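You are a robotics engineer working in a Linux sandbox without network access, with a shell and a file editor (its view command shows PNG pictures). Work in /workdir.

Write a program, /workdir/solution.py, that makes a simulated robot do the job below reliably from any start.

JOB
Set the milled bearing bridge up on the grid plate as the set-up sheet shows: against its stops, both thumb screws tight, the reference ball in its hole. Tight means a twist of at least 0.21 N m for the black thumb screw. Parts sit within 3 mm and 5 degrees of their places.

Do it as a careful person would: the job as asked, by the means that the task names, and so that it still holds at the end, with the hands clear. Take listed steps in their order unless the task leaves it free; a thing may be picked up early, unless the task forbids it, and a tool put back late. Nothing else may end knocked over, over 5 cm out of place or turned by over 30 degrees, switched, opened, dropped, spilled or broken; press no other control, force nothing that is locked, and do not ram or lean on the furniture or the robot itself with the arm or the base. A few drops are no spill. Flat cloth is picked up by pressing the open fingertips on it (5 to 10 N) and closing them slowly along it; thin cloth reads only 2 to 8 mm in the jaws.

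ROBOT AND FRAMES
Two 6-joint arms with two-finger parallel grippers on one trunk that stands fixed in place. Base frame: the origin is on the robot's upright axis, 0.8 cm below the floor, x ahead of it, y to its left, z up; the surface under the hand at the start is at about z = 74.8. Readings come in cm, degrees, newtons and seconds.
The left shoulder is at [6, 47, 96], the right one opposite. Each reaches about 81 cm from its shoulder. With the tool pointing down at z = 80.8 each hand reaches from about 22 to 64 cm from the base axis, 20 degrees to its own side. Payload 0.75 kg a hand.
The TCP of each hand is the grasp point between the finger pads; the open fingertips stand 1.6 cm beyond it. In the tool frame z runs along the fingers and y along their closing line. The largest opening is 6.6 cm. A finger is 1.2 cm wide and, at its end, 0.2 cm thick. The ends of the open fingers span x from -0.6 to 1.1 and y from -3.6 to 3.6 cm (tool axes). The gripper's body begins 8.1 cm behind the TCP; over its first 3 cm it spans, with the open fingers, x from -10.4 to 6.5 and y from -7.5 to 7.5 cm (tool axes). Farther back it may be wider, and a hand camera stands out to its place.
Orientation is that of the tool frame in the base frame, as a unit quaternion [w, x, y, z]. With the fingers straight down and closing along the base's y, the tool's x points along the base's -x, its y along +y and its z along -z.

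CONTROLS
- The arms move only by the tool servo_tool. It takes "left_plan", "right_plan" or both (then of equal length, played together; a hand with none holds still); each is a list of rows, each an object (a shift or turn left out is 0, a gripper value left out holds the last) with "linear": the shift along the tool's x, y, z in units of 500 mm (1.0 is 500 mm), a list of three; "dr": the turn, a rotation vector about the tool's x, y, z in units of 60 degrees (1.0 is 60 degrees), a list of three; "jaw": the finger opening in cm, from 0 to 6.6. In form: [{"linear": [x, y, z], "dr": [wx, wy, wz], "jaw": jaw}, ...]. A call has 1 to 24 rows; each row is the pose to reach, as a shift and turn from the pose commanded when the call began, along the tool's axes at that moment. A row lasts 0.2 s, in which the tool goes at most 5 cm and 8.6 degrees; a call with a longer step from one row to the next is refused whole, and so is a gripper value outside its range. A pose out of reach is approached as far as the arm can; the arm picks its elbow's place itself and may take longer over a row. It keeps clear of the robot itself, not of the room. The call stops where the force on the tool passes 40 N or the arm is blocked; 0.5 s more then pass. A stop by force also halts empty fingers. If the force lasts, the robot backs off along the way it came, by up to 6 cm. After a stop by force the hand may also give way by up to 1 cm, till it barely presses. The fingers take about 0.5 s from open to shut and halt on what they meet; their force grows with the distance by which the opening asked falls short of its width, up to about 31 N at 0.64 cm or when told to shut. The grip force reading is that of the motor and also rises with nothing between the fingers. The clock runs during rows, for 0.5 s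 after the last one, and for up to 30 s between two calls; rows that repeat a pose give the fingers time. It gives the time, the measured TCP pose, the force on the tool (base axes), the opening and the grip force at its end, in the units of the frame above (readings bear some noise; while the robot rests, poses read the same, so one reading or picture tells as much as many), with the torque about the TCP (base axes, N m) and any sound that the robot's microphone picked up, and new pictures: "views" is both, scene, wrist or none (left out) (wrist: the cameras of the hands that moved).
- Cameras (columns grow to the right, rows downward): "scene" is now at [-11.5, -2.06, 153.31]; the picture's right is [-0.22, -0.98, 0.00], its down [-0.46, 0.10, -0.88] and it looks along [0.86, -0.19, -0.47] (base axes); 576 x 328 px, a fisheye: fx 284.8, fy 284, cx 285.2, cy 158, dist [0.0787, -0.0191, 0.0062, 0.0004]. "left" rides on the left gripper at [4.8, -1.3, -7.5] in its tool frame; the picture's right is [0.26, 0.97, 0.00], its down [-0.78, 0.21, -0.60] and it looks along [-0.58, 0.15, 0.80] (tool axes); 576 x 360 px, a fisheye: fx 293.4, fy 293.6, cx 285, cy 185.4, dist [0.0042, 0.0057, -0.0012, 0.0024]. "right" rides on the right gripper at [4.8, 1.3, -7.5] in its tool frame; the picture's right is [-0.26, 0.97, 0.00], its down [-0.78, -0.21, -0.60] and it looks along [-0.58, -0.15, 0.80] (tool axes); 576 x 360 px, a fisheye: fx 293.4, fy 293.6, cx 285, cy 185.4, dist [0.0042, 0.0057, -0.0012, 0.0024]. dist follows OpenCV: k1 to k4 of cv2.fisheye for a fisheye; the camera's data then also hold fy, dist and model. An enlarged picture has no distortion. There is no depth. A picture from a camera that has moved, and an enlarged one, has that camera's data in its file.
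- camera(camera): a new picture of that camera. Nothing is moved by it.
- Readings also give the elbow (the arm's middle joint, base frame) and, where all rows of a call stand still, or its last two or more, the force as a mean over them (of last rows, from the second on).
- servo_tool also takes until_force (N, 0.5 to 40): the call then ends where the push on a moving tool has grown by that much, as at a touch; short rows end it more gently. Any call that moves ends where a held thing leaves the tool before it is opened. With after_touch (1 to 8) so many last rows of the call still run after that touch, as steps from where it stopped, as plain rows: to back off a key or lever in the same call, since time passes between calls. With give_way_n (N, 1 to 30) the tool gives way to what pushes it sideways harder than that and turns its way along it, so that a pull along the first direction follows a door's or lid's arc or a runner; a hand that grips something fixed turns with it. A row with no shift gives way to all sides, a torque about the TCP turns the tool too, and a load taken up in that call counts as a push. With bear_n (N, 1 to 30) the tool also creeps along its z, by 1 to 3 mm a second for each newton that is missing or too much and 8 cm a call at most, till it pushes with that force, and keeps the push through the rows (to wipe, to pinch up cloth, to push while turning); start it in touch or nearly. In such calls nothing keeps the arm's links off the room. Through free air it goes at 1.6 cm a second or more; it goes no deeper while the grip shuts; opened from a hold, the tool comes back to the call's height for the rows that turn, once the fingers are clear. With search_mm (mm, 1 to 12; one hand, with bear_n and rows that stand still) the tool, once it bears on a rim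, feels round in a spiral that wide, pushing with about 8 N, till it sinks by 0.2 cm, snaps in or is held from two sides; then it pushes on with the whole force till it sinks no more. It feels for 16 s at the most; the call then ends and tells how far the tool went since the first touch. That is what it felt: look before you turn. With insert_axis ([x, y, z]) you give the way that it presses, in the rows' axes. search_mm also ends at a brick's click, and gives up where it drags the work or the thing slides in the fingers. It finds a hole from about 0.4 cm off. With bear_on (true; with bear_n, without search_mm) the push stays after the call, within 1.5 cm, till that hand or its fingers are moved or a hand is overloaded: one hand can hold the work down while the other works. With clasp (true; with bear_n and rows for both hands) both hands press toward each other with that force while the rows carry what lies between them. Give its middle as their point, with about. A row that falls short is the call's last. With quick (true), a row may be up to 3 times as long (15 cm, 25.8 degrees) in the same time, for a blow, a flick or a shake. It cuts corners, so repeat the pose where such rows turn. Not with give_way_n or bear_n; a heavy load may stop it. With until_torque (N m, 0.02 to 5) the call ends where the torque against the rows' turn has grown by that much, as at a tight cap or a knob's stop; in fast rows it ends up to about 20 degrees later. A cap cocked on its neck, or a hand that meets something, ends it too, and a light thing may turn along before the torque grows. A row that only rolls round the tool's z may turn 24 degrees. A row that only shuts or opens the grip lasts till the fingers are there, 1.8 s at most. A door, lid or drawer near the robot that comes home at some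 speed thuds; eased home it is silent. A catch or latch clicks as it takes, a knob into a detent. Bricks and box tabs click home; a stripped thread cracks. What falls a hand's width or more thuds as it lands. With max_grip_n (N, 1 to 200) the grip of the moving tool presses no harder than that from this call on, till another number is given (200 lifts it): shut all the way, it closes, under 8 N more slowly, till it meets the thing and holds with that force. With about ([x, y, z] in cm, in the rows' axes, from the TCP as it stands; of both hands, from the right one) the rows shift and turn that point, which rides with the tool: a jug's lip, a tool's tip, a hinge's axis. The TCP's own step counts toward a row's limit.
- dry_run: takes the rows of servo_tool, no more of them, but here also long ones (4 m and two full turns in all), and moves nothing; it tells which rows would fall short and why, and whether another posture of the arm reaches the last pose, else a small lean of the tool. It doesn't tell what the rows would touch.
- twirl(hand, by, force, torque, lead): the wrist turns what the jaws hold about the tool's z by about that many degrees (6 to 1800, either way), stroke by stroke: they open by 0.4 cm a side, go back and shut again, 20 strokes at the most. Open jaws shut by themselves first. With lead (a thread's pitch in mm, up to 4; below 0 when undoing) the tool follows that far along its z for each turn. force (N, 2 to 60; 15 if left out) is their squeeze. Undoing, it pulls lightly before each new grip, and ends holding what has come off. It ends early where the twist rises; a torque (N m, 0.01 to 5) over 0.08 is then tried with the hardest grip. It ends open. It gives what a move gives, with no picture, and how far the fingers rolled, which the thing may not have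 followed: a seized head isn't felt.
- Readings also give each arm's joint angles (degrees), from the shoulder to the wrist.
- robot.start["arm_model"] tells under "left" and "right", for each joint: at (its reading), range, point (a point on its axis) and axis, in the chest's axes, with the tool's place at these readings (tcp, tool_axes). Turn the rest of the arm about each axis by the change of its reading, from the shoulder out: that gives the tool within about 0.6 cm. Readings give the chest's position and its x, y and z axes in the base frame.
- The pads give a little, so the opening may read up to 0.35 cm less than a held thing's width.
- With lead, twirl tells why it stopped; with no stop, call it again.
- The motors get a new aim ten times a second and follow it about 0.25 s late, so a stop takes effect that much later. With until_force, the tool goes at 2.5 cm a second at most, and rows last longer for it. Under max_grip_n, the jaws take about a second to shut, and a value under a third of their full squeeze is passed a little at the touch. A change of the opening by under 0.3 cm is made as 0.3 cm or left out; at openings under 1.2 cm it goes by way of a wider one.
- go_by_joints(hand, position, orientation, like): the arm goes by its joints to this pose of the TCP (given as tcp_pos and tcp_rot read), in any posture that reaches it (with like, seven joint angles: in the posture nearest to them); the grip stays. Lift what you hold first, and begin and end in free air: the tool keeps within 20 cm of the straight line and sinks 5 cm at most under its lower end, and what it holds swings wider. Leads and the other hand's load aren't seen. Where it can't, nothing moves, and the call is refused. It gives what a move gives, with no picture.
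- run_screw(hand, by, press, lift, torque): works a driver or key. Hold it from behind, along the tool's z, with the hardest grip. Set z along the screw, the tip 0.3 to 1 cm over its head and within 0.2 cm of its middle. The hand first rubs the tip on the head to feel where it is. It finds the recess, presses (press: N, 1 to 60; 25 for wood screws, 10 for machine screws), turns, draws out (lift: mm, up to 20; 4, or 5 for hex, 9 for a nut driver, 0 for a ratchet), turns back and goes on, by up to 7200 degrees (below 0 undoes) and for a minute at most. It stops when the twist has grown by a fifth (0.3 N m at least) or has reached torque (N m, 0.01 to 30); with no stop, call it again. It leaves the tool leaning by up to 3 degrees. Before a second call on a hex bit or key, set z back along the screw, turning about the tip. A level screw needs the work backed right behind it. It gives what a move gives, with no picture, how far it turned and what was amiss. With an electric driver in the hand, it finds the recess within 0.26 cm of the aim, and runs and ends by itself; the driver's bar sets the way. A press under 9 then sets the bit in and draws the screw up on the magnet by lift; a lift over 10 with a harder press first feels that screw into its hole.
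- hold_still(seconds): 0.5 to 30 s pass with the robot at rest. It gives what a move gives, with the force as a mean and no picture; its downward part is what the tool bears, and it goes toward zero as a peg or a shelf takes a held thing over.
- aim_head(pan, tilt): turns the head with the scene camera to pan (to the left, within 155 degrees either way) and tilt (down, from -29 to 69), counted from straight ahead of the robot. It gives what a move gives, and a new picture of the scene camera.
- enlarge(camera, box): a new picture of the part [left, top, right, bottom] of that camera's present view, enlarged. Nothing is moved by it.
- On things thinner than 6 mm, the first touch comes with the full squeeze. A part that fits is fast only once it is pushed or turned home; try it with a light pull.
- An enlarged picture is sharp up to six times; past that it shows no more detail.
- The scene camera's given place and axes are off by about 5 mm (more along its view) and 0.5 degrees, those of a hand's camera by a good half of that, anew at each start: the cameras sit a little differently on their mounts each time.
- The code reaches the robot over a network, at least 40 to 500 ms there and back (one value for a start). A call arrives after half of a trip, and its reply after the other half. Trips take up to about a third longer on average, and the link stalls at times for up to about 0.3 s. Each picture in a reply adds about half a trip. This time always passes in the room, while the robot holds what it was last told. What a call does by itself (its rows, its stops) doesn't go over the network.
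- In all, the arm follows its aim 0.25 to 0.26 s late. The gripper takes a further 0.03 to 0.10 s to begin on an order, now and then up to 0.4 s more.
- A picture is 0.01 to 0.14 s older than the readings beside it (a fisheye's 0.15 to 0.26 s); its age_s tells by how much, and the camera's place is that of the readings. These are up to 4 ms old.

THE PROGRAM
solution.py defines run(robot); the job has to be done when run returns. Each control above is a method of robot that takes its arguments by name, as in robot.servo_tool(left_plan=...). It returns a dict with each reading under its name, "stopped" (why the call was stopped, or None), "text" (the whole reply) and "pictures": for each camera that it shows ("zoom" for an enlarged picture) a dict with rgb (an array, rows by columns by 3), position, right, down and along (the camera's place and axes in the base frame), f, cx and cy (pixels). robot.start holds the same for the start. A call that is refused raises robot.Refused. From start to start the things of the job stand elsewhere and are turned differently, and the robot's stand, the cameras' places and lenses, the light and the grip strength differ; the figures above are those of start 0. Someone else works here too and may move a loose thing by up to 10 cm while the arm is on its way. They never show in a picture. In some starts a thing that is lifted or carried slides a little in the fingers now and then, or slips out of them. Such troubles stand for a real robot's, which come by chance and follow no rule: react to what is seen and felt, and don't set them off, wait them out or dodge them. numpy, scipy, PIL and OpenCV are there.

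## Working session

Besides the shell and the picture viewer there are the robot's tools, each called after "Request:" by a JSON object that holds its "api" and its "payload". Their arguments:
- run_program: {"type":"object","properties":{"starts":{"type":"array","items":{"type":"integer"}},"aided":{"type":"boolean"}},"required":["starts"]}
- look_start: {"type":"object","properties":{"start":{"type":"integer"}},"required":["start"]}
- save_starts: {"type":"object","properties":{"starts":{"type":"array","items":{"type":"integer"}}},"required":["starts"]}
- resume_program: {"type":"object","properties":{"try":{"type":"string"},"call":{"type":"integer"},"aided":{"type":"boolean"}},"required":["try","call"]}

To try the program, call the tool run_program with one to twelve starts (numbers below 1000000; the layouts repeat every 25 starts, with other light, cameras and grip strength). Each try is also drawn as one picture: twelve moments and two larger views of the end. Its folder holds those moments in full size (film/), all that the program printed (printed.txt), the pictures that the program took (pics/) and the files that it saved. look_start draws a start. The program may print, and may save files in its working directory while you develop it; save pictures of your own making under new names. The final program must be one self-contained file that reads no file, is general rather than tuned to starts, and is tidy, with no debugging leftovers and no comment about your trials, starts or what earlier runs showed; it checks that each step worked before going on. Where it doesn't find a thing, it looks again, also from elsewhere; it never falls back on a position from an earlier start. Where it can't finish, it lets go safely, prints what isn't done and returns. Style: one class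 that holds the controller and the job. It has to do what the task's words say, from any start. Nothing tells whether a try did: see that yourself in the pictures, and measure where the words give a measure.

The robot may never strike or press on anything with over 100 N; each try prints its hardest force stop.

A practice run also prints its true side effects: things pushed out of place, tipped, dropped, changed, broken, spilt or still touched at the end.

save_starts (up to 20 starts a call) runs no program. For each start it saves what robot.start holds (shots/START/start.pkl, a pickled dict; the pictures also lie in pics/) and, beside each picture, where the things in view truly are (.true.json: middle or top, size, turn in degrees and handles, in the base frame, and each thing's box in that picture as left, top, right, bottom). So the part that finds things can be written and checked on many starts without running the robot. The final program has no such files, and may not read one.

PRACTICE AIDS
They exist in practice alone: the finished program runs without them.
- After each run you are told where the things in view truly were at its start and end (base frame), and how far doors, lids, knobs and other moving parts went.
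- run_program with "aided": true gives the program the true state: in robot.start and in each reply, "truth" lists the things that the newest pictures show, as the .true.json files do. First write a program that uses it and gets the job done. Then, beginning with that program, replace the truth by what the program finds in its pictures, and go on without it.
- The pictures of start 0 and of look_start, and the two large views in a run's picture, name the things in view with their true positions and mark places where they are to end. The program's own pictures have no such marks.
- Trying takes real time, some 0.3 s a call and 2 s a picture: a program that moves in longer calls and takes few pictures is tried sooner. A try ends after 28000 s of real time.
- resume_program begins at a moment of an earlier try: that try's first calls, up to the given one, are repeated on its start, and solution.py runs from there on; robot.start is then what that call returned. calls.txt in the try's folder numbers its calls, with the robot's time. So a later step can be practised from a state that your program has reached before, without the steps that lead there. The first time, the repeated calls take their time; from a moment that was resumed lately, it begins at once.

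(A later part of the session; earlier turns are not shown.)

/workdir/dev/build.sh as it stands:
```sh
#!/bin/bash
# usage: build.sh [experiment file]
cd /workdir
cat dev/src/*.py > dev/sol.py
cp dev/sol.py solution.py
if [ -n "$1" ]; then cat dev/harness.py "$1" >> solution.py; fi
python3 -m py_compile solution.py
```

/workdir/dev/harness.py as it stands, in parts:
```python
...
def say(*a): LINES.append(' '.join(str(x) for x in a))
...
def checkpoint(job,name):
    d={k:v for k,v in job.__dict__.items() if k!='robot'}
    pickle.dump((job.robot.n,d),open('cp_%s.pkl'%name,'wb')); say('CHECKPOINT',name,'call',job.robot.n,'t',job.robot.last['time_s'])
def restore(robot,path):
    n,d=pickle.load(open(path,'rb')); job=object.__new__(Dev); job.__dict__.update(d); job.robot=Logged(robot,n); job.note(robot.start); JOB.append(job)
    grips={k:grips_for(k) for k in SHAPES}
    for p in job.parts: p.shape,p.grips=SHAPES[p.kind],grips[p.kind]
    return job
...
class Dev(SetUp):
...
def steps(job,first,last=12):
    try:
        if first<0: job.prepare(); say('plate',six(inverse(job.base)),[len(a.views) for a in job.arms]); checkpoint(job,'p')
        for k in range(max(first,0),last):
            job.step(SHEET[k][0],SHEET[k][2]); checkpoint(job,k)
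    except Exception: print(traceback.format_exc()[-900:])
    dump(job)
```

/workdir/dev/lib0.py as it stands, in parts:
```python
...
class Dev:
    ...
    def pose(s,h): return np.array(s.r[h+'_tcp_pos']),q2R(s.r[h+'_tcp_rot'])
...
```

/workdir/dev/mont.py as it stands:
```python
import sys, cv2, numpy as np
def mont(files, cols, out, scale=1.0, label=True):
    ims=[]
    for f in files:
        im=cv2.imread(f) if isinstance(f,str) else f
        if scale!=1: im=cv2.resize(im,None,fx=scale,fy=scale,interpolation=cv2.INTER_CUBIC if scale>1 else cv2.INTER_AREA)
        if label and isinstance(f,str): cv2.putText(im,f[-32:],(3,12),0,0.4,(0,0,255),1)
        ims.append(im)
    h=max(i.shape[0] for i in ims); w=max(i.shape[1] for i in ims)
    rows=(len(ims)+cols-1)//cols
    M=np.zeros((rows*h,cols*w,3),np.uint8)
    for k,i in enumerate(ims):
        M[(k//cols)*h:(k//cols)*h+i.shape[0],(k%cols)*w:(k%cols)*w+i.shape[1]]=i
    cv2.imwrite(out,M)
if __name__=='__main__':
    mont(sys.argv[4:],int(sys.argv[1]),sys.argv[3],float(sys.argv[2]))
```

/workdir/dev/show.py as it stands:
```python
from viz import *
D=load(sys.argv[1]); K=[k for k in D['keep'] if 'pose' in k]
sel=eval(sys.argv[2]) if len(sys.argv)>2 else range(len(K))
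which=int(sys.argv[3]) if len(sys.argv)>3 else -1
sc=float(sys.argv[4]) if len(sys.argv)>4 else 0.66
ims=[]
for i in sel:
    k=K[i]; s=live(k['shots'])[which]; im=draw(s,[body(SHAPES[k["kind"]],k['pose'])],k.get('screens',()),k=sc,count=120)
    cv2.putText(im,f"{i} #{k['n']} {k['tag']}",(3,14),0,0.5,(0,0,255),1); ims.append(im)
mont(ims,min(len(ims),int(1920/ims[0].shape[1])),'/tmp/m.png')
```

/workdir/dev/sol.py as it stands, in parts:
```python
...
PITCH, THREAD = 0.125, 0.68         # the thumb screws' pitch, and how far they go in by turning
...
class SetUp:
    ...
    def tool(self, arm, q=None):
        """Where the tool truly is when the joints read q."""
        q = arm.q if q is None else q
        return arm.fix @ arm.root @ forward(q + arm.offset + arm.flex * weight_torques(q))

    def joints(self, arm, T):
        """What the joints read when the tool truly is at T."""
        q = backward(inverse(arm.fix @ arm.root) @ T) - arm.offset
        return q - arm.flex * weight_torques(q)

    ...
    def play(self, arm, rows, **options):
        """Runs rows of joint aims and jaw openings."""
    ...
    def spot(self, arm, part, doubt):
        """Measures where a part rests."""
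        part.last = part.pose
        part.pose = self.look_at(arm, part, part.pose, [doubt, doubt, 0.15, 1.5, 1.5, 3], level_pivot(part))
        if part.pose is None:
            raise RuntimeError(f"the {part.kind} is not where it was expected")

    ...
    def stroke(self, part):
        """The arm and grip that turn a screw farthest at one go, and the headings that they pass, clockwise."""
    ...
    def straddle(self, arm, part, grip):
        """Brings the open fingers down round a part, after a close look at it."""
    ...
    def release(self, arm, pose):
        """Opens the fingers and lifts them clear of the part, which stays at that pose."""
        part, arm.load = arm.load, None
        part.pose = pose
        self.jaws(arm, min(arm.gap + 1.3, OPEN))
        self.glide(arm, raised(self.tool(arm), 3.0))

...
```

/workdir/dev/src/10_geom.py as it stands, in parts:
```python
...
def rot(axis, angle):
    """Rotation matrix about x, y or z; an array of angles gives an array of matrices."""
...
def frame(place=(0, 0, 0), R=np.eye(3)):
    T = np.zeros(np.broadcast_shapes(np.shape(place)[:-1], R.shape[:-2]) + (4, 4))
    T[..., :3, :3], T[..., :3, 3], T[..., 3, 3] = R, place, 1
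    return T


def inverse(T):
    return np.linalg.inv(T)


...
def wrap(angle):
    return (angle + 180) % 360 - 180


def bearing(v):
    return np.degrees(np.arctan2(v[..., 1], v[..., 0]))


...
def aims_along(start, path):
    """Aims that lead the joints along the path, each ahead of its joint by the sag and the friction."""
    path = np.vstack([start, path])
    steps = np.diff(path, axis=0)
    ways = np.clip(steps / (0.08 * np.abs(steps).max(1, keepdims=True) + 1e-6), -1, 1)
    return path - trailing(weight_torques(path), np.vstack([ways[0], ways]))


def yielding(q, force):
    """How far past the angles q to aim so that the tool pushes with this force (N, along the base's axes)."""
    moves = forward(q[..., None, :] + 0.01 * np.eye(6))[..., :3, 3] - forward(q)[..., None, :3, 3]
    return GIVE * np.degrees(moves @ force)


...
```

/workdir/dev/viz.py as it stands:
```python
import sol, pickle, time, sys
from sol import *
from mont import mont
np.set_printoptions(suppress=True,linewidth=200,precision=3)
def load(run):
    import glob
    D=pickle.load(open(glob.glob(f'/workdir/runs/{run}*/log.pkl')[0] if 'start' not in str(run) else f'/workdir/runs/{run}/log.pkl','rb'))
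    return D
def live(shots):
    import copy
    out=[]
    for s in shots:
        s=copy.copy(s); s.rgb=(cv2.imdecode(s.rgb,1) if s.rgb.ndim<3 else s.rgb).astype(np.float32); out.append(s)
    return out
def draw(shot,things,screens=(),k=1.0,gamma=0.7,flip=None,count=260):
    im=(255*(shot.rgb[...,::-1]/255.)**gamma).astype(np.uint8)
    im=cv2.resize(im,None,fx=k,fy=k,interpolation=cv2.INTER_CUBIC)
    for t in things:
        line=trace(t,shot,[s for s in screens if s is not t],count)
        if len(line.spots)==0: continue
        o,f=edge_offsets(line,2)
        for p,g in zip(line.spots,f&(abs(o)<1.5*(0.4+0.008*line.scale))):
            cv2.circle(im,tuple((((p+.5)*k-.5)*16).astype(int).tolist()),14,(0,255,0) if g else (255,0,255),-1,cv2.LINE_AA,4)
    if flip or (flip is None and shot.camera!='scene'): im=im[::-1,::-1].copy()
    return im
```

```bash
cd /workdir && cut -c1-230 runs/020_start1/trace.txt
```

```text
#61 ROUTE support left tilt 30 width 1.6 cost 0.1 [-33.8  -3.4  -0.3   0.    0.    2.3] -> [-4.5 -6.   0.   0.   0.   0. ]
   fit[0] spot support pose [-33.78  -3.46  -0.34] d [ 0.04 -0.09 -0.04] [-0.   0.2 -1. ] merit 0.90
  #65 settle [-0.04 -0.06 -0.02] turn [-0.  -0.1 -0.3] q [ -33.   38.   92.   34.   58. -111.] gap 3.06 F [ 3.  3. -2.]
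  #66 sink [-0.1   0.03  0.08] gap 3.06 F [-2. -2.  0.]
  #67 jaws 0 [ 0.03  0.02 -0.  ] gap 1.44 F [ 1.  1. -0.]
   grid (20, 0.25) shift [-0.02  0.04  0.06]
   fit[1] hand support pose [-4.58 -5.85  2.63] d [-0.09 -0.    0.02] [-0.7 -0.3 -0.6] merit 0.96
  #73 settle [-0.05  0.11 -0.04] turn [-0.1 -0.1  0. ] q [-46.  52.  64.   3.  34.  -5.] gap 1.44 F [-7. -4. -1.]
  #74 sink [0.13 0.04 0.12] gap 1.44 F [ 2. -1. -2.]
  #75 jaws 2.7 [-0.07 -0.06 -0.03] gap 2.76 F [13.  8. -2.]
   fit[2] spot support pose [-4.46 -5.95  0.03] d [0.04 0.05 0.03] [ 0.2 -0.2 -0.8] merit 0.98
#77 ROUTE support right tilt 30 width 1.6 cost 0.1 [-4.5 -5.9  0.   0.2 -0.3 39.2] -> [4.5 0.  0.  0.  0.  0. ]
   fit[3] spot support pose [-4.56 -6.05 -0.04] d [-0.1  -0.1  -0.06] [-0.1  0.6 -0.5] merit 0.98
  #84 settle [ 0.07 -0.13 -0.28] turn [ 0.  -0.1  0.3] q [48. 53. 60. -3. 36. -0.] gap 3.0 F [  9. -10.   0.]
  #85 sink [-0.02  0.01  0.11] gap 3.0 F [-7.  9. -2.]
  #86 jaws 0 [ 0.05 -0.05 -0.14] gap 1.44 F [-13.  15.  -1.]
   grid (22, 0.19) shift [0.02 0.01 0.02]
   fit[4] hand support pose [ 4.52 -0.23  2.22] d [ 0.   -0.02  0.03] [0.2 0.3 0. ] merit 0.96
  #92 settle [ 0.1  -0.03 -0.01] [ 0.   -0.07 -0.08] turn [0.  0.1 0.2] q [38. 54. 60. -3. 36. -1.] gap 1.44 F [ 2. -3. -1.]
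  #93 sink [-0.04 -0.04  0.11] gap 1.44 F [ 1. -1.  1.]
  #94 jaws 2.7 [-0.04  0.09  0.07] gap 2.76 F [ 0.  0. -2.]
   fit[5] spot support pose [4.45 0.03 0.02] d [-0.04  0.03  0.02] [ 0.3  0.3 -0.8] merit 0.97
CHECKPOINT 1 call 96 t 252.8
#96 ROUTE support left tilt 38 width 1.6 cost 0.4 [-29.6   1.4  -0.3   0.    0.   -2.4] -> [-1.5 -3.   0.   0.   0.   0. ]
   fit[6] spot support pose [-29.57   1.38  -0.34] d [ 0.04 -0.07 -0.04] [ 0.1 -0.3 -1. ] merit 0.91
  #102 settle [ 0.2  -0.08 -0.16] turn [-0.3  0.2 -0. ] q [-32.  36.  99.  59.  31. -94.] gap 3.06 F [ 4.  5. -1.]
  #103 sink [0.07 0.08 0.11] gap 3.06 F [ 2.  3. -1.]
  #104 jaws 0 [-0.18  0.09  0.03] gap 1.44 F [-2.  0.  0.]
   grid (23, 0.15) shift [-0.01 -0.01  0.04]
   fit[7] hand support pose [-1.43 -3.01  2.86] d [ 0.08 -0.06  0.07] [0.3 0.5 0.2] merit 0.94
  #113 settle [ 0.04 -0.18 -0.29] [ 0.05 -0.14  0.01] [0.   0.24 0.01] [ 0.04 -0.02  0.09] turn [ 0.2 -0.   0. ] q [-45.  58.  55.   0.  28.  -2.] gap 1.44 F [-10.  -8.  -1.]
  #114 sink [0.23 0.21 0.52] gap 1.44 F [4. 3. 1.]
  #115 jaws 2.7 [0.01 0.01 0.02] gap 2.76 F [4. 4. 1.]
   fit[8] spot support pose [-1.5  -3.   -0.01] d [ 0.   -0.   -0.01] [ 0.2 -0.2 -0.3] merit 0.98
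CHECKPOINT 2 call 117 t 307.6
#117 ROUTE pin left tilt 38 width 1.2 cost 0.4 [-29.6  -3.4  -0.3   0.    0.   -3.7] -> [-4.5  3.   0.   0.   0.   0. ]
   fit[9] spot pin pose [-29.57  -3.49  -0.4 ] d [ 0.08 -0.16 -0.08] [ 1.2  1.6 -0.1] merit 0.96
  #121 settle [-0.04 -0.14 -0.12] turn [ 0.  -0.3 -0.1] q [ -39.   48.   72.   35.   81. -123.] gap 2.76 F [-7. -7. -1.]
  #122 sink [0.12 0.16 0.29] gap 2.76 F [5. 4. 0.]
  #123 jaws 0 [-0.03 -0.04 -0.03] gap 1.05 F [8. 8. 0.]
   grid (20, 0.2) shift [0.   0.02 0.08]
   fit[10] hand pin pose [-4.31  2.81  2.91] d [ 0.05 -0.07  0.08] [0.5 0.9 0.4] merit 0.95
  #130 settle [0.04 0.16 0.3 ] [ 0.05  0.06 -0.02] turn [ 0.1 -0.3 -0.2] q [-38.  61.  46.  -9.  35.  11.] gap 1.05 F [ 5.  5. -3.]
  #131 sink [0.03 0.09 0.1 ] gap 1.05 F [-2. -2. -2.]
  #132 jaws 2.4 [-0.07 -0.1  -0.28] gap 2.37 F [16. 16. -5.]
   fit[11] spot pin pose [-4.46  2.97 -0.01] d [ 0.05 -0.02 -0.01] [-0.2  0.1  0.4] merit 0.96
CHECKPOINT 3 call 134 t 353.9
#134 ROUTE pin left tilt 30 width 1.2 cost 0.1 [-25.4   1.4  -0.3   0.    0.    3.7] -> [-4.5 -6.   0.   0.   0.   0. ]
   fit[12] spot pin pose [-25.33   1.39  -0.39] d [ 0.07 -0.03 -0.09] [ 0.1 -0.   0.1] merit 0.95
  #137 settle [-0.04  0.12  0.  ] turn [ 0.  -0.1 -0.1] q [-19.  37.  89. -36.  35.  67.] gap 2.67 F [-1. -4. -3.]
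  #138 sink [-0.02  0.01  0.09] gap 2.67 F [ 0. -1. -1.]
  #139 jaws 0 [ 0.04 -0.02  0.  ] gap 1.05 F [ 0.  1. -1.]
   grid (19, 0.18) shift [-0.01  0.    0.04]
   fit[13] hand pin pose [-4.59 -5.8   2.89] d [-0.02  0.01  0.02] [ 0.3 -0.5  0.2] merit 0.95
  #145 settle [-0.08 -0.01  0.06] turn [-0.  -0.1 -0.1] q [-46.  52.  62.   1.  37.  -3.] gap 1.05 F [ 5.  4. -1.]
  #146 sink [ 0.07 -0.06  0.11] gap 1.05 F [13. 11. -1.]
  #147 jaws 2.4 [-0.01 -0.02 -0.01] gap 2.37 F [-2. -2. -1.]
   fit[14] spot pin pose [-4.5  -5.99 -0.02] d [ 0.    0.02 -0.02] [-0.3  0.2 -0.1] merit 0.97
#149 ROUTE pin right tilt 38 width 1.2 cost 0.4 [-4.5 -6.  -0.  -0.2  0.3 39.9] -> [4.5 3.  0.  0.  0.  0. ]
   fit[15] spot pin pose [-4.54 -5.99 -0.07] d [-0.04 -0.01 -0.05] [ 0.2 -0.  -0.4] merit 0.97
  #156 settle [0.19 0.04 0.01] turn [ 0.  -0.   0.1] q [ 52.  50.  66. -31.  31.  42.] gap 2.76 F [ 8. -7. -2.]
  #157 sink [-0.07  0.17  0.39] gap 2.76 F [-5.  5. -1.]
  #158 jaws 0 [ 0.02  0.   -0.01] gap 1.05 F [-3.  5.  0.]
   grid (14, 0.15) shift [0.02 0.01 0.04]
   fit[16] hand pin pose [4.49 3.31 2.78] d [0.07 0.09 0.06] [2.  3.9 0.7] merit 0.96
  #163 settle [ 0.03  0.07 -0.02] turn [ 0.  -0.1 -0.1] q [37. 57. 54. -5. 34. -2.] gap 1.05 F [  6. -10.  -1.]
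  #164 sink [-0.16  0.06  0.11] gap 1.05 F [ 1. -3. -2.]
  #165 jaws 2.4 [-0.04 -0.01  0.01] gap 2.37 F [-7. 13. -2.]
   fit[17] spot pin pose [4.44 3.   0.03] d [-0.06  0.01  0.03] [-0.6  0.   0.3] merit 0.96
CHECKPOINT 4 call 167 t 437.9
#167 ROUTE pin left tilt 30 width 1.2 cost 0.1 [-33.8   1.4  -0.3   0.    0.    2.1] -> [-7.5 -3.   0.   0.   0.   0. ]
   fit[18] spot pin pose [-33.84   1.4   -0.39] d [-0.03 -0.02 -0.09] [-0.1  0.2  0.1] merit 0.95
  #173 settle [0.04 0.05 0.03] turn [-0.1 -0.   0.3] q [-26.  32.  99.  38.  35. -73.] gap 2.67 F [-0. -3. -0.]
  #174 sink [0.17 0.16 0.17] gap 2.67 F [ 4.  5. -2.]
  #175 jaws 0 [-0.24  0.06 -0.02] gap 1.05 F [2. 5. 0.]
   grid (19, 0.21) shift [-0.01  0.02  0.08]
   fit[19] hand pin pose [-7.66 -3.01  2.59] d [ 0.03 -0.01  0.03] [-0.8  0.5  0.2] merit 0.95
  #182 settle [-0.15  0.09  0.07] [ 0.11 -0.   -0.12] turn [-0.1  0.   0.1] q [-42.  50.  66.  -3.  34.   5.] gap 1.05 F [ 3.  3. -1.]
  #183 sink [0.01 0.07 0.11] gap 1.05 F [-1.  1. -1.]
  #184 jaws 2.4 [0.02 0.03 0.03] gap 2.37 F [ 8.  6. -2.]
   fit[20] spot pin pose [-7.44 -2.96  0.03] d [0.06 0.03 0.03] [ 0.1 -0.3  0.8] merit 0.98
CHECKPOINT 5 call 186 t 486.4
#186 ROUTE bridge right tilt 38 width 4.4 cost 0.4 [ 30.3 -13.3  -2.    0.    0.   -7.5] -> [-0.  -0.5  2.   0.   0.   0. ]
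   fit[21] spot bridge pose [ 30.38 -13.25  -2.03] d [0.1  0.   0.01] [0.3 0.1 0.9] merit 0.79
  #192 settle [ 0.1  0.  -0.1] turn [-0.4 -0.   0.2] q [   1.   26.  124.   82.   28. -129.] gap 5.76 F [ 1.  1. -0.]
  #193 sink [-0.08 -0.17 -0.01] gap 5.76 F [-1. -3. -1.]
  #194 jaws 0 [0.   0.06 0.05] gap 4.35 F [ 1. -1.  1.]
   grid (7, 0.23) shift [-0.01  0.04  0.04]
   fit[22] hand bridge pose [ 0.34 -0.92  5.17] d [-0.1   0.06  0.07] [0.3 0.4 0.3] merit 0.76
  #201 settle [-0.03  0.25  0.53] [0.01 0.11 0.18] turn [ 0.4  0.6 -0.2] q [ 36.  48.  67.  22.  32. -41.] gap 4.35 F [ 5. -7. -3.]
  #202 sink [-0.01 -0.04  0.11] gap 4.35 F [-2.  4.  1.]
  #204 jaws 5.6 [ 0.06 -0.14 -0.18] gap 5.64 F [-8. 13. -5.]
   fit[23] spot bridge pose [-0.29 -0.4   2.1 ] d [-0.22  0.09  0.1 ] [ 0.5  0.7 -0.3] merit 0.82
CHECKPOINT 6 call 206 t 539.0
#206 ROUTE clamp right tilt 30 width 2.0 cost 0.1 [21.4  0.4 -0.3  0.   0.  -0.1] -> [ -7.5  -6.    0.    0.    0.  -15. ]
   fit[24] spot clamp pose [21.44  0.22 -0.2 ] d [ 0.01 -0.14  0.09] [0.1 0.1 0.3] merit 0.82
  #209 settle [-0.04 -0.12 -0.1 ] turn [-0.  -0.1  0.2] q [ 13.  55.  54.  30.  71. -98.] gap 3.36 F [-0. -6. -2.]
  #210 sink [-0.02  0.03  0.02] gap 3.36 F [  1. -11.  -2.]
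  #211 jaws 0 [-0.01  0.01  0.01] gap 1.95 F [ 1. -0. -0.]
   grid None shift [0. 0. 0.]
   fit[25] hand clamp pose [-7.48 -6.02  2.75] d [-0.01 -0.07 -0.04] [0.2 0.2 0.4] merit 0.86
  #220 settle [ 0.11 -0.03 -0.56] [-0.17  0.07  0.34] [-0.14 -0.02 -0.25] [-0.08 -0.    0.18] turn [ 0.3  0.  -0.4] q [ 44.  61.  42.  21.  55. -51.] gap 1.95 F [ 10. -12.  -1.]
  #221 sink [ 0.02 -0.01  0.16] gap 1.95 F [-6.  8. -1.]
  #222 jaws 3.2 [-0.01  0.01  0.01] gap 3.24 F [-3.  3. -1.]
   fit[26] spot clamp pose [-7.41 -6.09 -0.  ] d [ 0.11 -0.14 -0.06] [ 1.3  1.  -0.5] merit 0.78
#224 ROUTE clamp left tilt 30 width 2.0 cost 0.1 [ -7.4  -6.1  -0.    1.1   1.2 -15.5] -> [-10.5   0.    0.    0.    0.    0. ]
   fit[27] spot clamp pose [-7.46 -5.99  0.06] d [ 0.01  0.11 -0.03] [0.2 2.4 0.3] merit 0.80
  #230 settle [-0.01  0.01 -0.11] turn [0.3 0.2 0. ] q [-38.  58.  45. -28.  65.  72.] gap 3.36 F [-12. -11.  -1.]
  #231 sink [-0.06 -0.19 -0.1 ] gap 3.36 F [-3. -4. -2.]
  #232 jaws 0 [0.03 0.05 0.01] gap 1.95 F [10. 11.  1.]
   grid (9, 0.15) shift [0.03 0.03 0.09]
   fit[28] hand clamp pose [-10.34  -0.07   2.65] d [ 0.03 -0.06  0.03] [ 1.4 -1.2 -0.1] merit 0.83
  #238 settle [ 0.26 -0.07 -0.07] [-0.05  0.05  0.35] turn [0.1 0.1 0.3] q [-31.  61.  42. -29.  62.  64.] gap 1.92 F [15. 18. -3.]
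  #239 sink [ 0.08 -0.    0.17] gap 1.92 F [ 2.  2. -0.]
  #240 jaws 3.2 [0. 0. 0.] gap 3.24 F [ 1.  2. -2.]
   fit[29] spot clamp pose [-10.41   0.02   0.02] d [0.08 0.01 0.04] [ 0.1 -0.4 -0.2] merit 0.80
CHECKPOINT 7 call 242 t 629.6
#242 ROUTE clamp right tilt 30 width 6.3 cost 1.1 [21.4  5.8 -0.3  0.   0.  -0.4] -> [10.5 -6.   0.   0.   0.  60. ]
   fit[30] spot clamp pose [21.35  5.72 -0.16] d [-0.07 -0.03  0.12] [0.9 0.4 0.9] merit 0.80
  #249 settle [0.05 0.13 0.07] [ 0.    0.03 -0.18] turn [0.2 0.  0. ] q [ 23.  47.  69. -15.  34.  20.] gap 6.6 F [ 1. -2. -1.]
  #250 sink [-0.01 -0.09 -0.03] gap 6.6 F [ 1. -2. -2.]
  #251 jaws 0 [-0.01  0.05  0.06] gap 6.21 F [-2.  4. -0.]
   grid (5, 0.13) shift [0. 0. 0.]
   fit[31] hand clamp pose [10.61 -6.29  2.27] d [-0.04 -0.07 -0.01] [0.  0.1 0.1] merit 0.82
  #257 settle [-0.03  0.1   0.08] turn [0.1 0.  0.1] q [ 28.  41.  81.  28.  39. -63.] gap 6.21 F [ 2. -7.  1.]
  #258 sink [-0.03 -0.02  0.14] gap 6.21 F [ 2. -9. -2.]
  #259 jaws 6.6 [0.05 0.03 0.04] gap 6.6 F [ 1. -4. -1.]
   fit[32] spot clamp pose [10.49 -6.04  0.06] d [ 0.09  0.02 -0.1 ] [-3.   2.7 -0.9] merit 0.82
#261 ROUTE clamp right tilt 30 width 2.0 cost 0.1 [10.5 -6.   0.1 -1.4  4.  59.1] -> [ 10.5   0.    0.    0.    0.  180. ]
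   fit[33] spot clamp pose [10.47 -5.92  0.06] d [-0.05  0.12  0.03] [-0.  -1.  -0.1] merit 0.79
  #265 settle [ 0.1  -0.08 -0.17] turn [-0.2  0.1  0. ] q [ 43.  47.  67. -31.  58.  77.] gap 3.39 F [ 4. -4. -1.]
  #266 sink [ 0.14 -0.08 -0.09] gap 3.39 F [ 4. -4. -3.]
  #267 jaws 0 [-0.07  0.02  0.02] gap 1.92 F [-10.  13.  -1.]
   grid (11, 0.32) shift [-0.02  0.06  0.02]
   fit[34] hand clamp pose [10.26  0.25  3.22] d [0.04 0.07 0.  ] [-1.5  1.   0.8] merit 0.84
  #276 settle [0.02 0.14 0.2 ] [-0.25 -0.04  0.43] [ 0.05 -0.19 -0.44] [ 0.03  0.01 -0.04] turn [ 0.1 -0.1 -0.2] q [ 26.  62.  40.  27.  69. -83.] gap 1.92 F [  6. -16.  -1.]
  #277 sink [-0.03 -0.03  0.24] gap 1.89 F [-2.  4. -0.]
  #278 jaws 3.2 [-0.    0.06  0.2 ] gap 3.21 F [ 2. -8. -0.]
   fit[35] spot clamp pose [10.45 -0.02 -0.  ] d [-0.04 -0.07  0.01] [0.1 0.3 1.2] merit 0.81
CHECKPOINT 8 call 280 t 726.2
{'servo_tool': [164, 365.8], 'enlarge': [36, 34.7], 'camera': [12, 12.4], 'go_by_joints': [7, 11.2]} cpu 18
```

View /workdir/runs/020_start1/film.png

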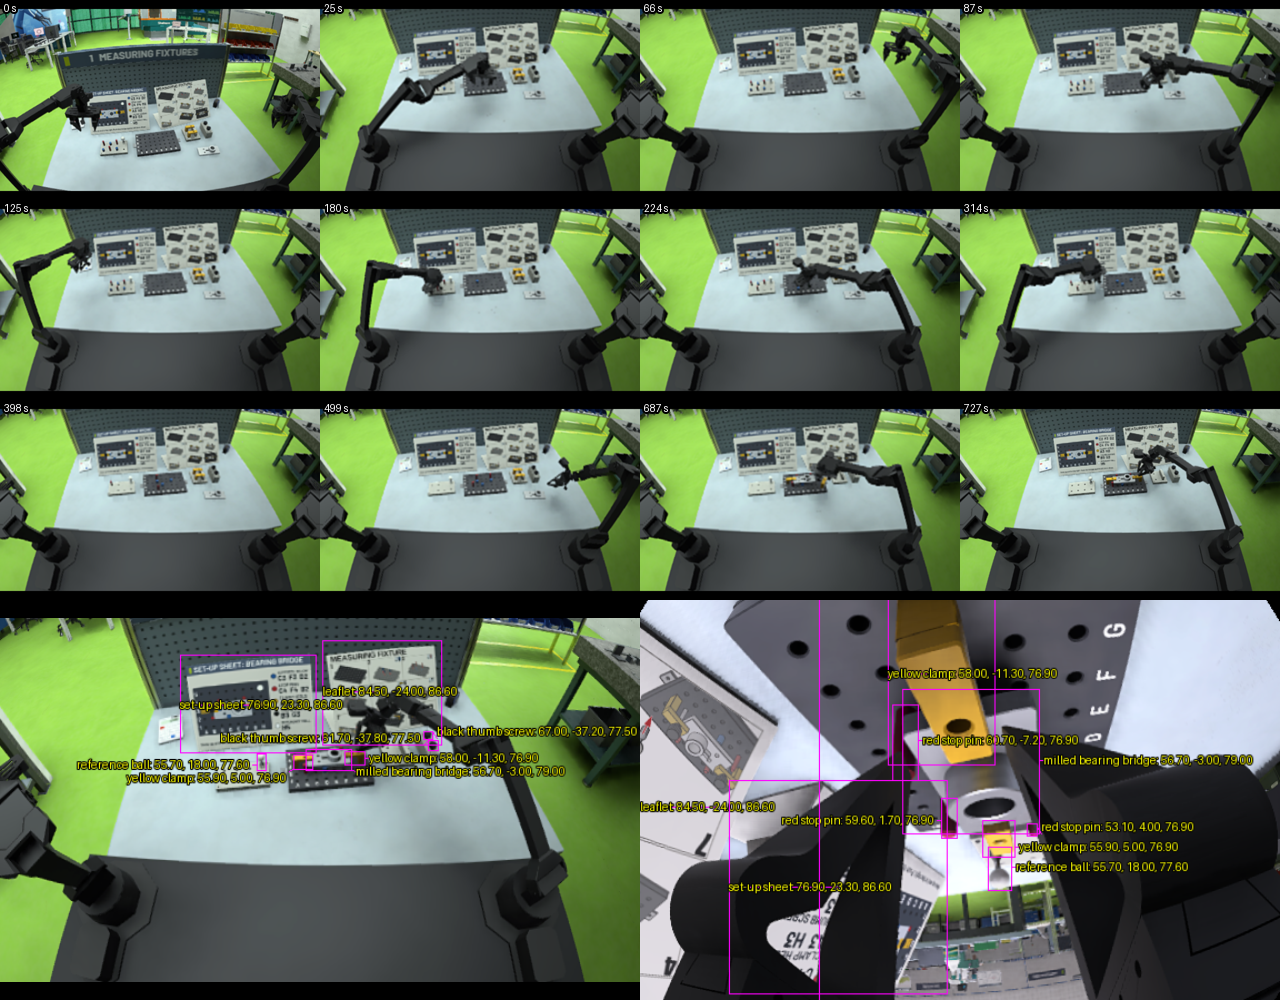

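```bash
cd /workdir && cat dev/lay.py && python3 - <<'E'
import sys; sys.path.insert(0,'dev')
from viz import *
d=load('020_start1')
for e in d['log'][::-1]:
    if 'truth' in e['r'] and e['r']['truth']:
        print(e['n'],e['name']); 
        for t in e['r']['truth']: print(t)
        break
E
python3 dev/show.py 020 "[21,22,23,29,32,35]" -1 0.9
```

```text
from viz import *
import json
def true_things(n):
    import glob
    if n>=100: 
        t=load(f'017_start{n}')['log'][0]['r']['truth']; return t['things'] if isinstance(t,dict) else t
    return json.load(open(f'/workdir/shots/{n}/pics/000_scene.true.json'))['things']
def true_plate(n):
    T=true_things(n); b=[t for t in T if t['name']=='reference ball'][0]
    loc={'reference ball':[(-21.3,1.35)],'yellow clamp':[(23.6,.28),(23.6,5.7)],'black thumb screw':[(35.0,.28),(35.0,5.7)]}
    P=frame(R=rot('z',b['yaw'])); P[:3,3]=np.r_[b['centre'][:2],b['foot_top_z'][1]]-at(P,[-21.3,1.35,5.65])
    A=[];B=[]
    for t in T:
        if t['name'] in loc:
            c=np.array(loc[t['name']]); l=at(inverse(P),t['centre'])[:2]; A.append(c[length(c-l).argmin()]); B.append(t['centre'][:2])
    A=np.array(A)@[1,1j];B=np.array(B)@[1,1j]; r=((B-B.mean())*np.conj(A-A.mean())).sum(); r/=abs(r); o=B.mean()-r*A.mean()
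    return frame([o.real,o.imag,P[2,3]],rot('z',np.degrees(np.angle(r))))
def true_bridge(n):
  for n in (n%25,n%25+25):
    if n>44: break
    b=[t for t in true_things(n) if 'bridge' in t['name']]
    if b: return inverse(true_plate(n))@frame(np.r_[b[0]['centre'][:2],b[0]['foot_top_z'][0]],rot('z',b[0]['yaw']))
def start(n): return pickle.load(open(f'/workdir/shots/{n}/start.pkl','rb'))
ALL=list(range(45))+[100,103,106,107,111,115,112,118,119,113]
if __name__=='__main__':
    for n in ALL:
        P=true_plate(n); B=true_bridge(n)
        if length(P[:2,3]-[57.5,-2])>5.5: print(n,P[:3,3].round(1),bearing(P[:3,0]).round(1),'bridge',None if B is None else (six(B)[[0,1,5]].round(1),'boss at',at(P@B,[2,0,0]).round(1)))
280 enlarge
{'name': 'red stop pin', 'centre': [59.6, 1.7, 76.9], 'size': [1.2, 1.2, 5.1], 'yaw': 163.0, 'tilt': 4, 'foot_top_z': [74.3, 79.5]}
{'name': 'red stop pin', 'centre': [53.1, 4.0, 76.9], 'size': [1.2, 1.2, 5.1], 'yaw': -131.0, 'tilt': 4, 'foot_top_z': [74.3, 79.5]}
{'name': 'red stop pin', 'centre': [60.7, -7.2, 76.9], 'size': [1.2, 1.2, 5.1], 'yaw': -59.0, 'tilt': 4, 'foot_top_z': [74.3, 79.5]}
{'name': 'reference ball', 'centre': [55.7, 18.0, 77.6], 'size': [2.5, 2.5, 7.0], 'yaw': -83.0, 'tilt': 0, 'foot_top_z': [74.1, 81.1]}
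{'name': 'milled bearing bridge', 'centre': [56.7, -3.0, 79.0], 'size': [13.7, 5.8, 3.2], 'yaw': -83.0, 'tilt': 0, 'foot_top_z': [77.4, 80.6]}
{'name': 'yellow clamp', 'centre': [55.9, 5.0, 76.9], 'size': [6.3, 2.0, 5.3], 'yaw': -83.0, 'tilt': 0, 'foot_top_z': [74.3, 79.6]}
{'name': 'yellow clamp', 'centre': [58.0, -11.3, 76.9], 'size': [6.3, 2.0, 5.3], 'yaw': 98.0, 'tilt': 0, 'foot_top_z': [74.2, 79.6]}
{'name': 'black thumb screw', 'centre': [61.7, -37.8, 77.5], 'size': [2.8, 2.8, 6.9], 'yaw': -83.0, 'tilt': 0, 'foot_top_z': [74.1, 81.0]}
{'name': 'black thumb screw', 'centre': [67.0, -37.2, 77.5], 'size': [2.8, 2.8, 6.9], 'yaw': -83.0, 'tilt': 0, 'foot_top_z': [74.1, 81.0]}
{'name': 'leaflet', 'centre': [84.5, -24.0, 86.6], 'size': [42.0, 19.3, 26.5], 'yaw': -73.0, 'tilt': 0, 'foot_top_z': [73.4, 99.9]}
{'name': 'set-up sheet', 'centre': [76.9, 23.3, 86.6], 'size': [42.0, 19.3, 26.5], 'yaw': -83.0, 'tilt': 0, 'foot_top_z': [73.4, 99.9]}
```

View /tmp/m.png

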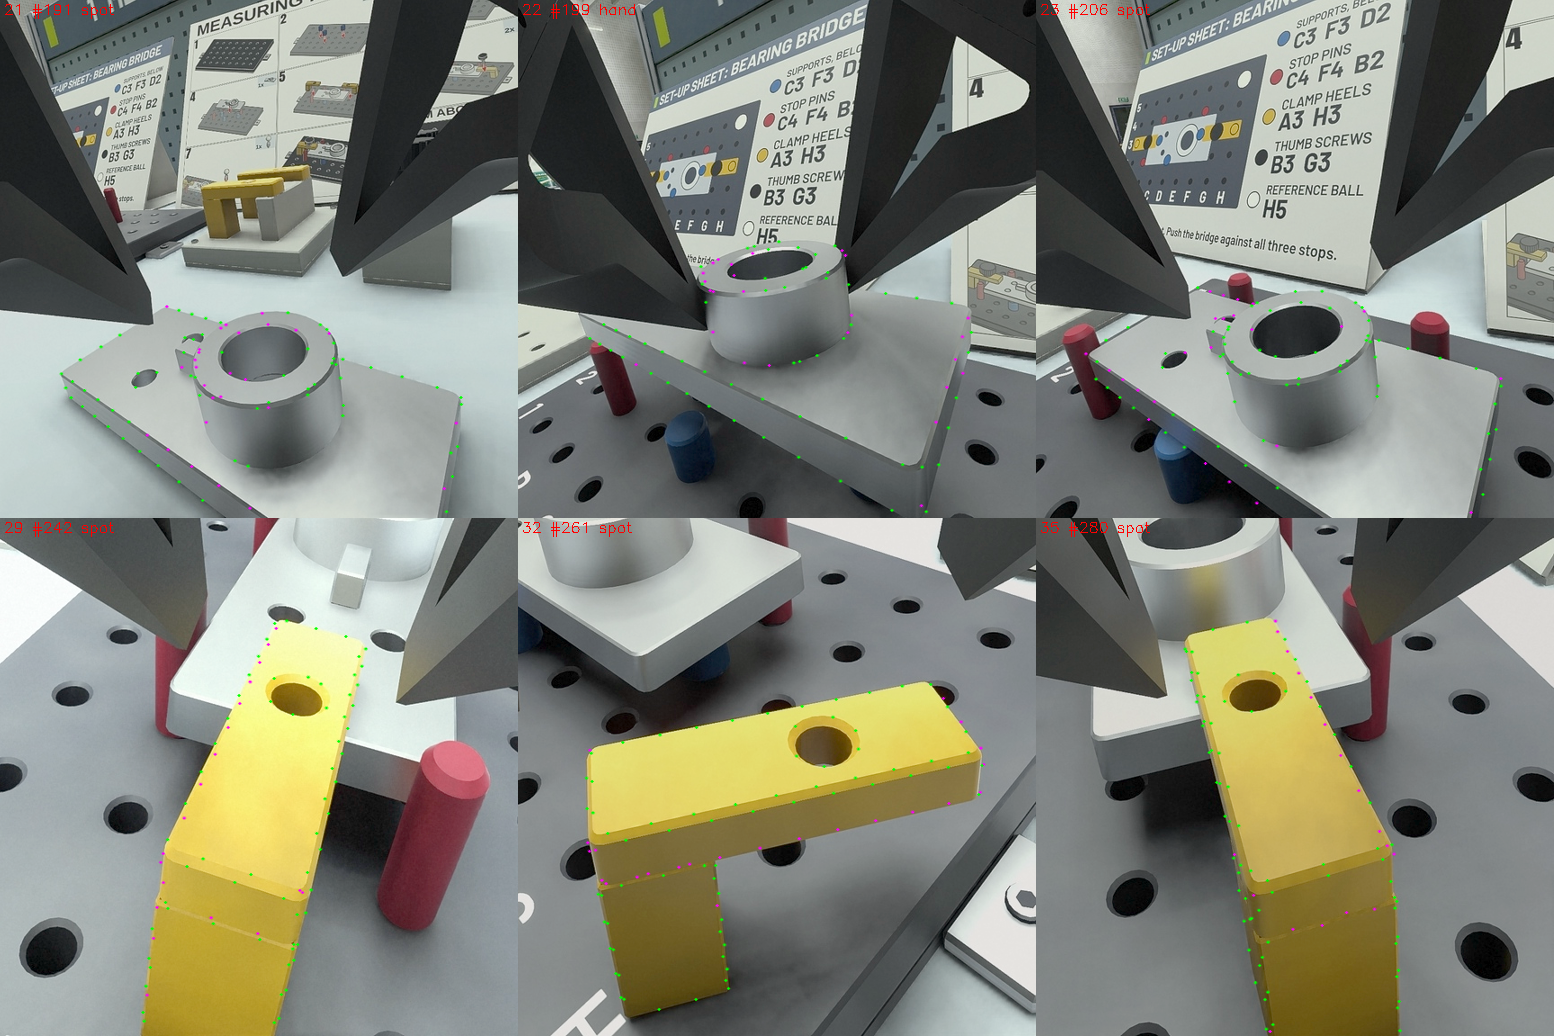

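```bash
cd /workdir && cat > dev/e8.py <<'E'
def tighten(self, part):
        checkpoint(self,'t')
        arm, grip, headings = self.stroke(part)
        say('stroke',arm.name,headings,'tilt',np.degrees(np.arccos(-grip.pose[2,2])))
        part.pose = frame(part.pose[:3, 3], rot("z", headings[0]))
        self.straddle(arm, part, grip)
        height, twists = part.pose[2, 3], []
        advance = PITCH * np.ptp(headings) / 360
        hard=0
        for k in range(int(1.5 * THREAD / advance)):
            arc = self.joints(arm, frame([*part.goal[:2, 3], height], rot("z", headings)) @ grip.pose)
            back = [arm.aim, *aims_along(arc[-1], arc[-2::-1])[1:]] if twists else [arm.aim]
            forth = aims_along(arc[0], arc[1:]) + yielding(arc, [0, 0, -2.5])
            g=[10,10,10,15,20,25,200,200,200][hard]
            self.play(arm, [(aim, grip.width + 1) for aim in back]+[(back[-1],0)],max_grip_n=g)
            T0=self.tool(arm); w0=arm.wrench
            self.play(arm, [(aim, 0) for aim in (*forth[1:],forth[-1],forth[-1],forth[-1])])
            twists.append(arm.wrench[5])
            P=self.tool(arm)@inverse(grip.pose)
            say('#%d'%self.robot.n,k,g,'start',(T0@inverse(grip.pose))[:3,3],'end',P[:3,3],'lag %.2f'%wrap(bearing(P[:3,0])-headings[-1]),'gap',arm.gap,self.robot.last[arm.name+'_finger_force'],'W',arm.wrench,[t['foot_top_z'] for t in self.robot.last.get('truth',[]) if 'screw' in t['name']])
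            height = max(height - advance, part.goal[2, 3])
            if abs(twists[-1] - np.median(twists)) > 0.15 and k>15: hard+=1
            if hard>8: break
        arm.load = part
        self.release(arm, frame([*part.goal[:2, 3], height]))
        self.spot(arm, part, 0.12)
Dev.tighten=tighten
def run(robot):
    job=restore(robot,'/workdir/runs/020_start1/cp_8.pkl'); steps(job,9,10)
E
bash dev/build.sh dev/e8.py
```

```text
(no output)
```

Request:
{"api": "resume_program", "payload": {"try": "runs/020_start1", "call": 280, "aided": true}}

```text
start 1: the program ran to its end; ended at 1124 s after 111 calls; force stops 0; side effects: none; picture: runs/021_start1/film.png
truly, at the start (base frame, cm): blue support middle [49.4, 29.9, 75.6], turned -83.0 degrees; red stop pin middle [49.9, 25.8, 76.6], turned -83.0 degrees; blue support middle [50.5, 21.6, 75.6], turned -83.0 degrees; red stop pin middle [54.2, 30.5, 76.6], turned -83.0 degrees; blue support middle [54.7, 26.4, 75.6], turned -83.0 degrees; red stop pin middle [55.2, 22.2, 76.6], turned -83.0 degrees; reference ball middle [55.7, 18.0, 77.6], turned -83.0 degrees; milled bearing bridge middle [47.7, -35.0, 75.0], turned -89.0 degrees; yellow clamp middle [60.3, -26.6, 76.7], turned -83.0 degrees; yellow clamp middle [65.6, -25.9, 76.7], turned -83.0 degrees; black thumb screw middle [61.7, -37.8, 77.5], turned -83.0 degrees; black thumb screw middle [67.0, -37.2, 77.5], turned -83.0 degrees; set-up sheet middle [76.9, 23.3, 86.6], turned -83.0 degrees
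truly, at the end (base frame, cm): red stop pin middle [59.4, 1.7, 76.8], turned 162.0 degrees; blue support middle [56.4, 1.3, 75.8], turned -173.0 degrees; red stop pin middle [53.1, 4.0, 76.8], turned -150.0 degrees; reference ball middle [55.7, 18.0, 77.6], turned -83.0 degrees; milled bearing bridge middle [56.5, -3.0, 79.0], turned -80.0 degrees; yellow clamp middle [55.9, 5.0, 76.9], turned -84.0 degrees; yellow clamp middle [58.0, -11.3, 76.9], turned 98.0 degrees; black thumb screw middle [56.1, 4.3, 78.3], turned -19.0 degrees; black thumb screw middle [67.0, -37.2, 77.5], turned -83.0 degrees; set-up sheet middle [76.9, 23.3, 86.6], turned -83.0 degrees; leaflet middle [84.5, -24.0, 86.6], turned -73.0 degrees
```

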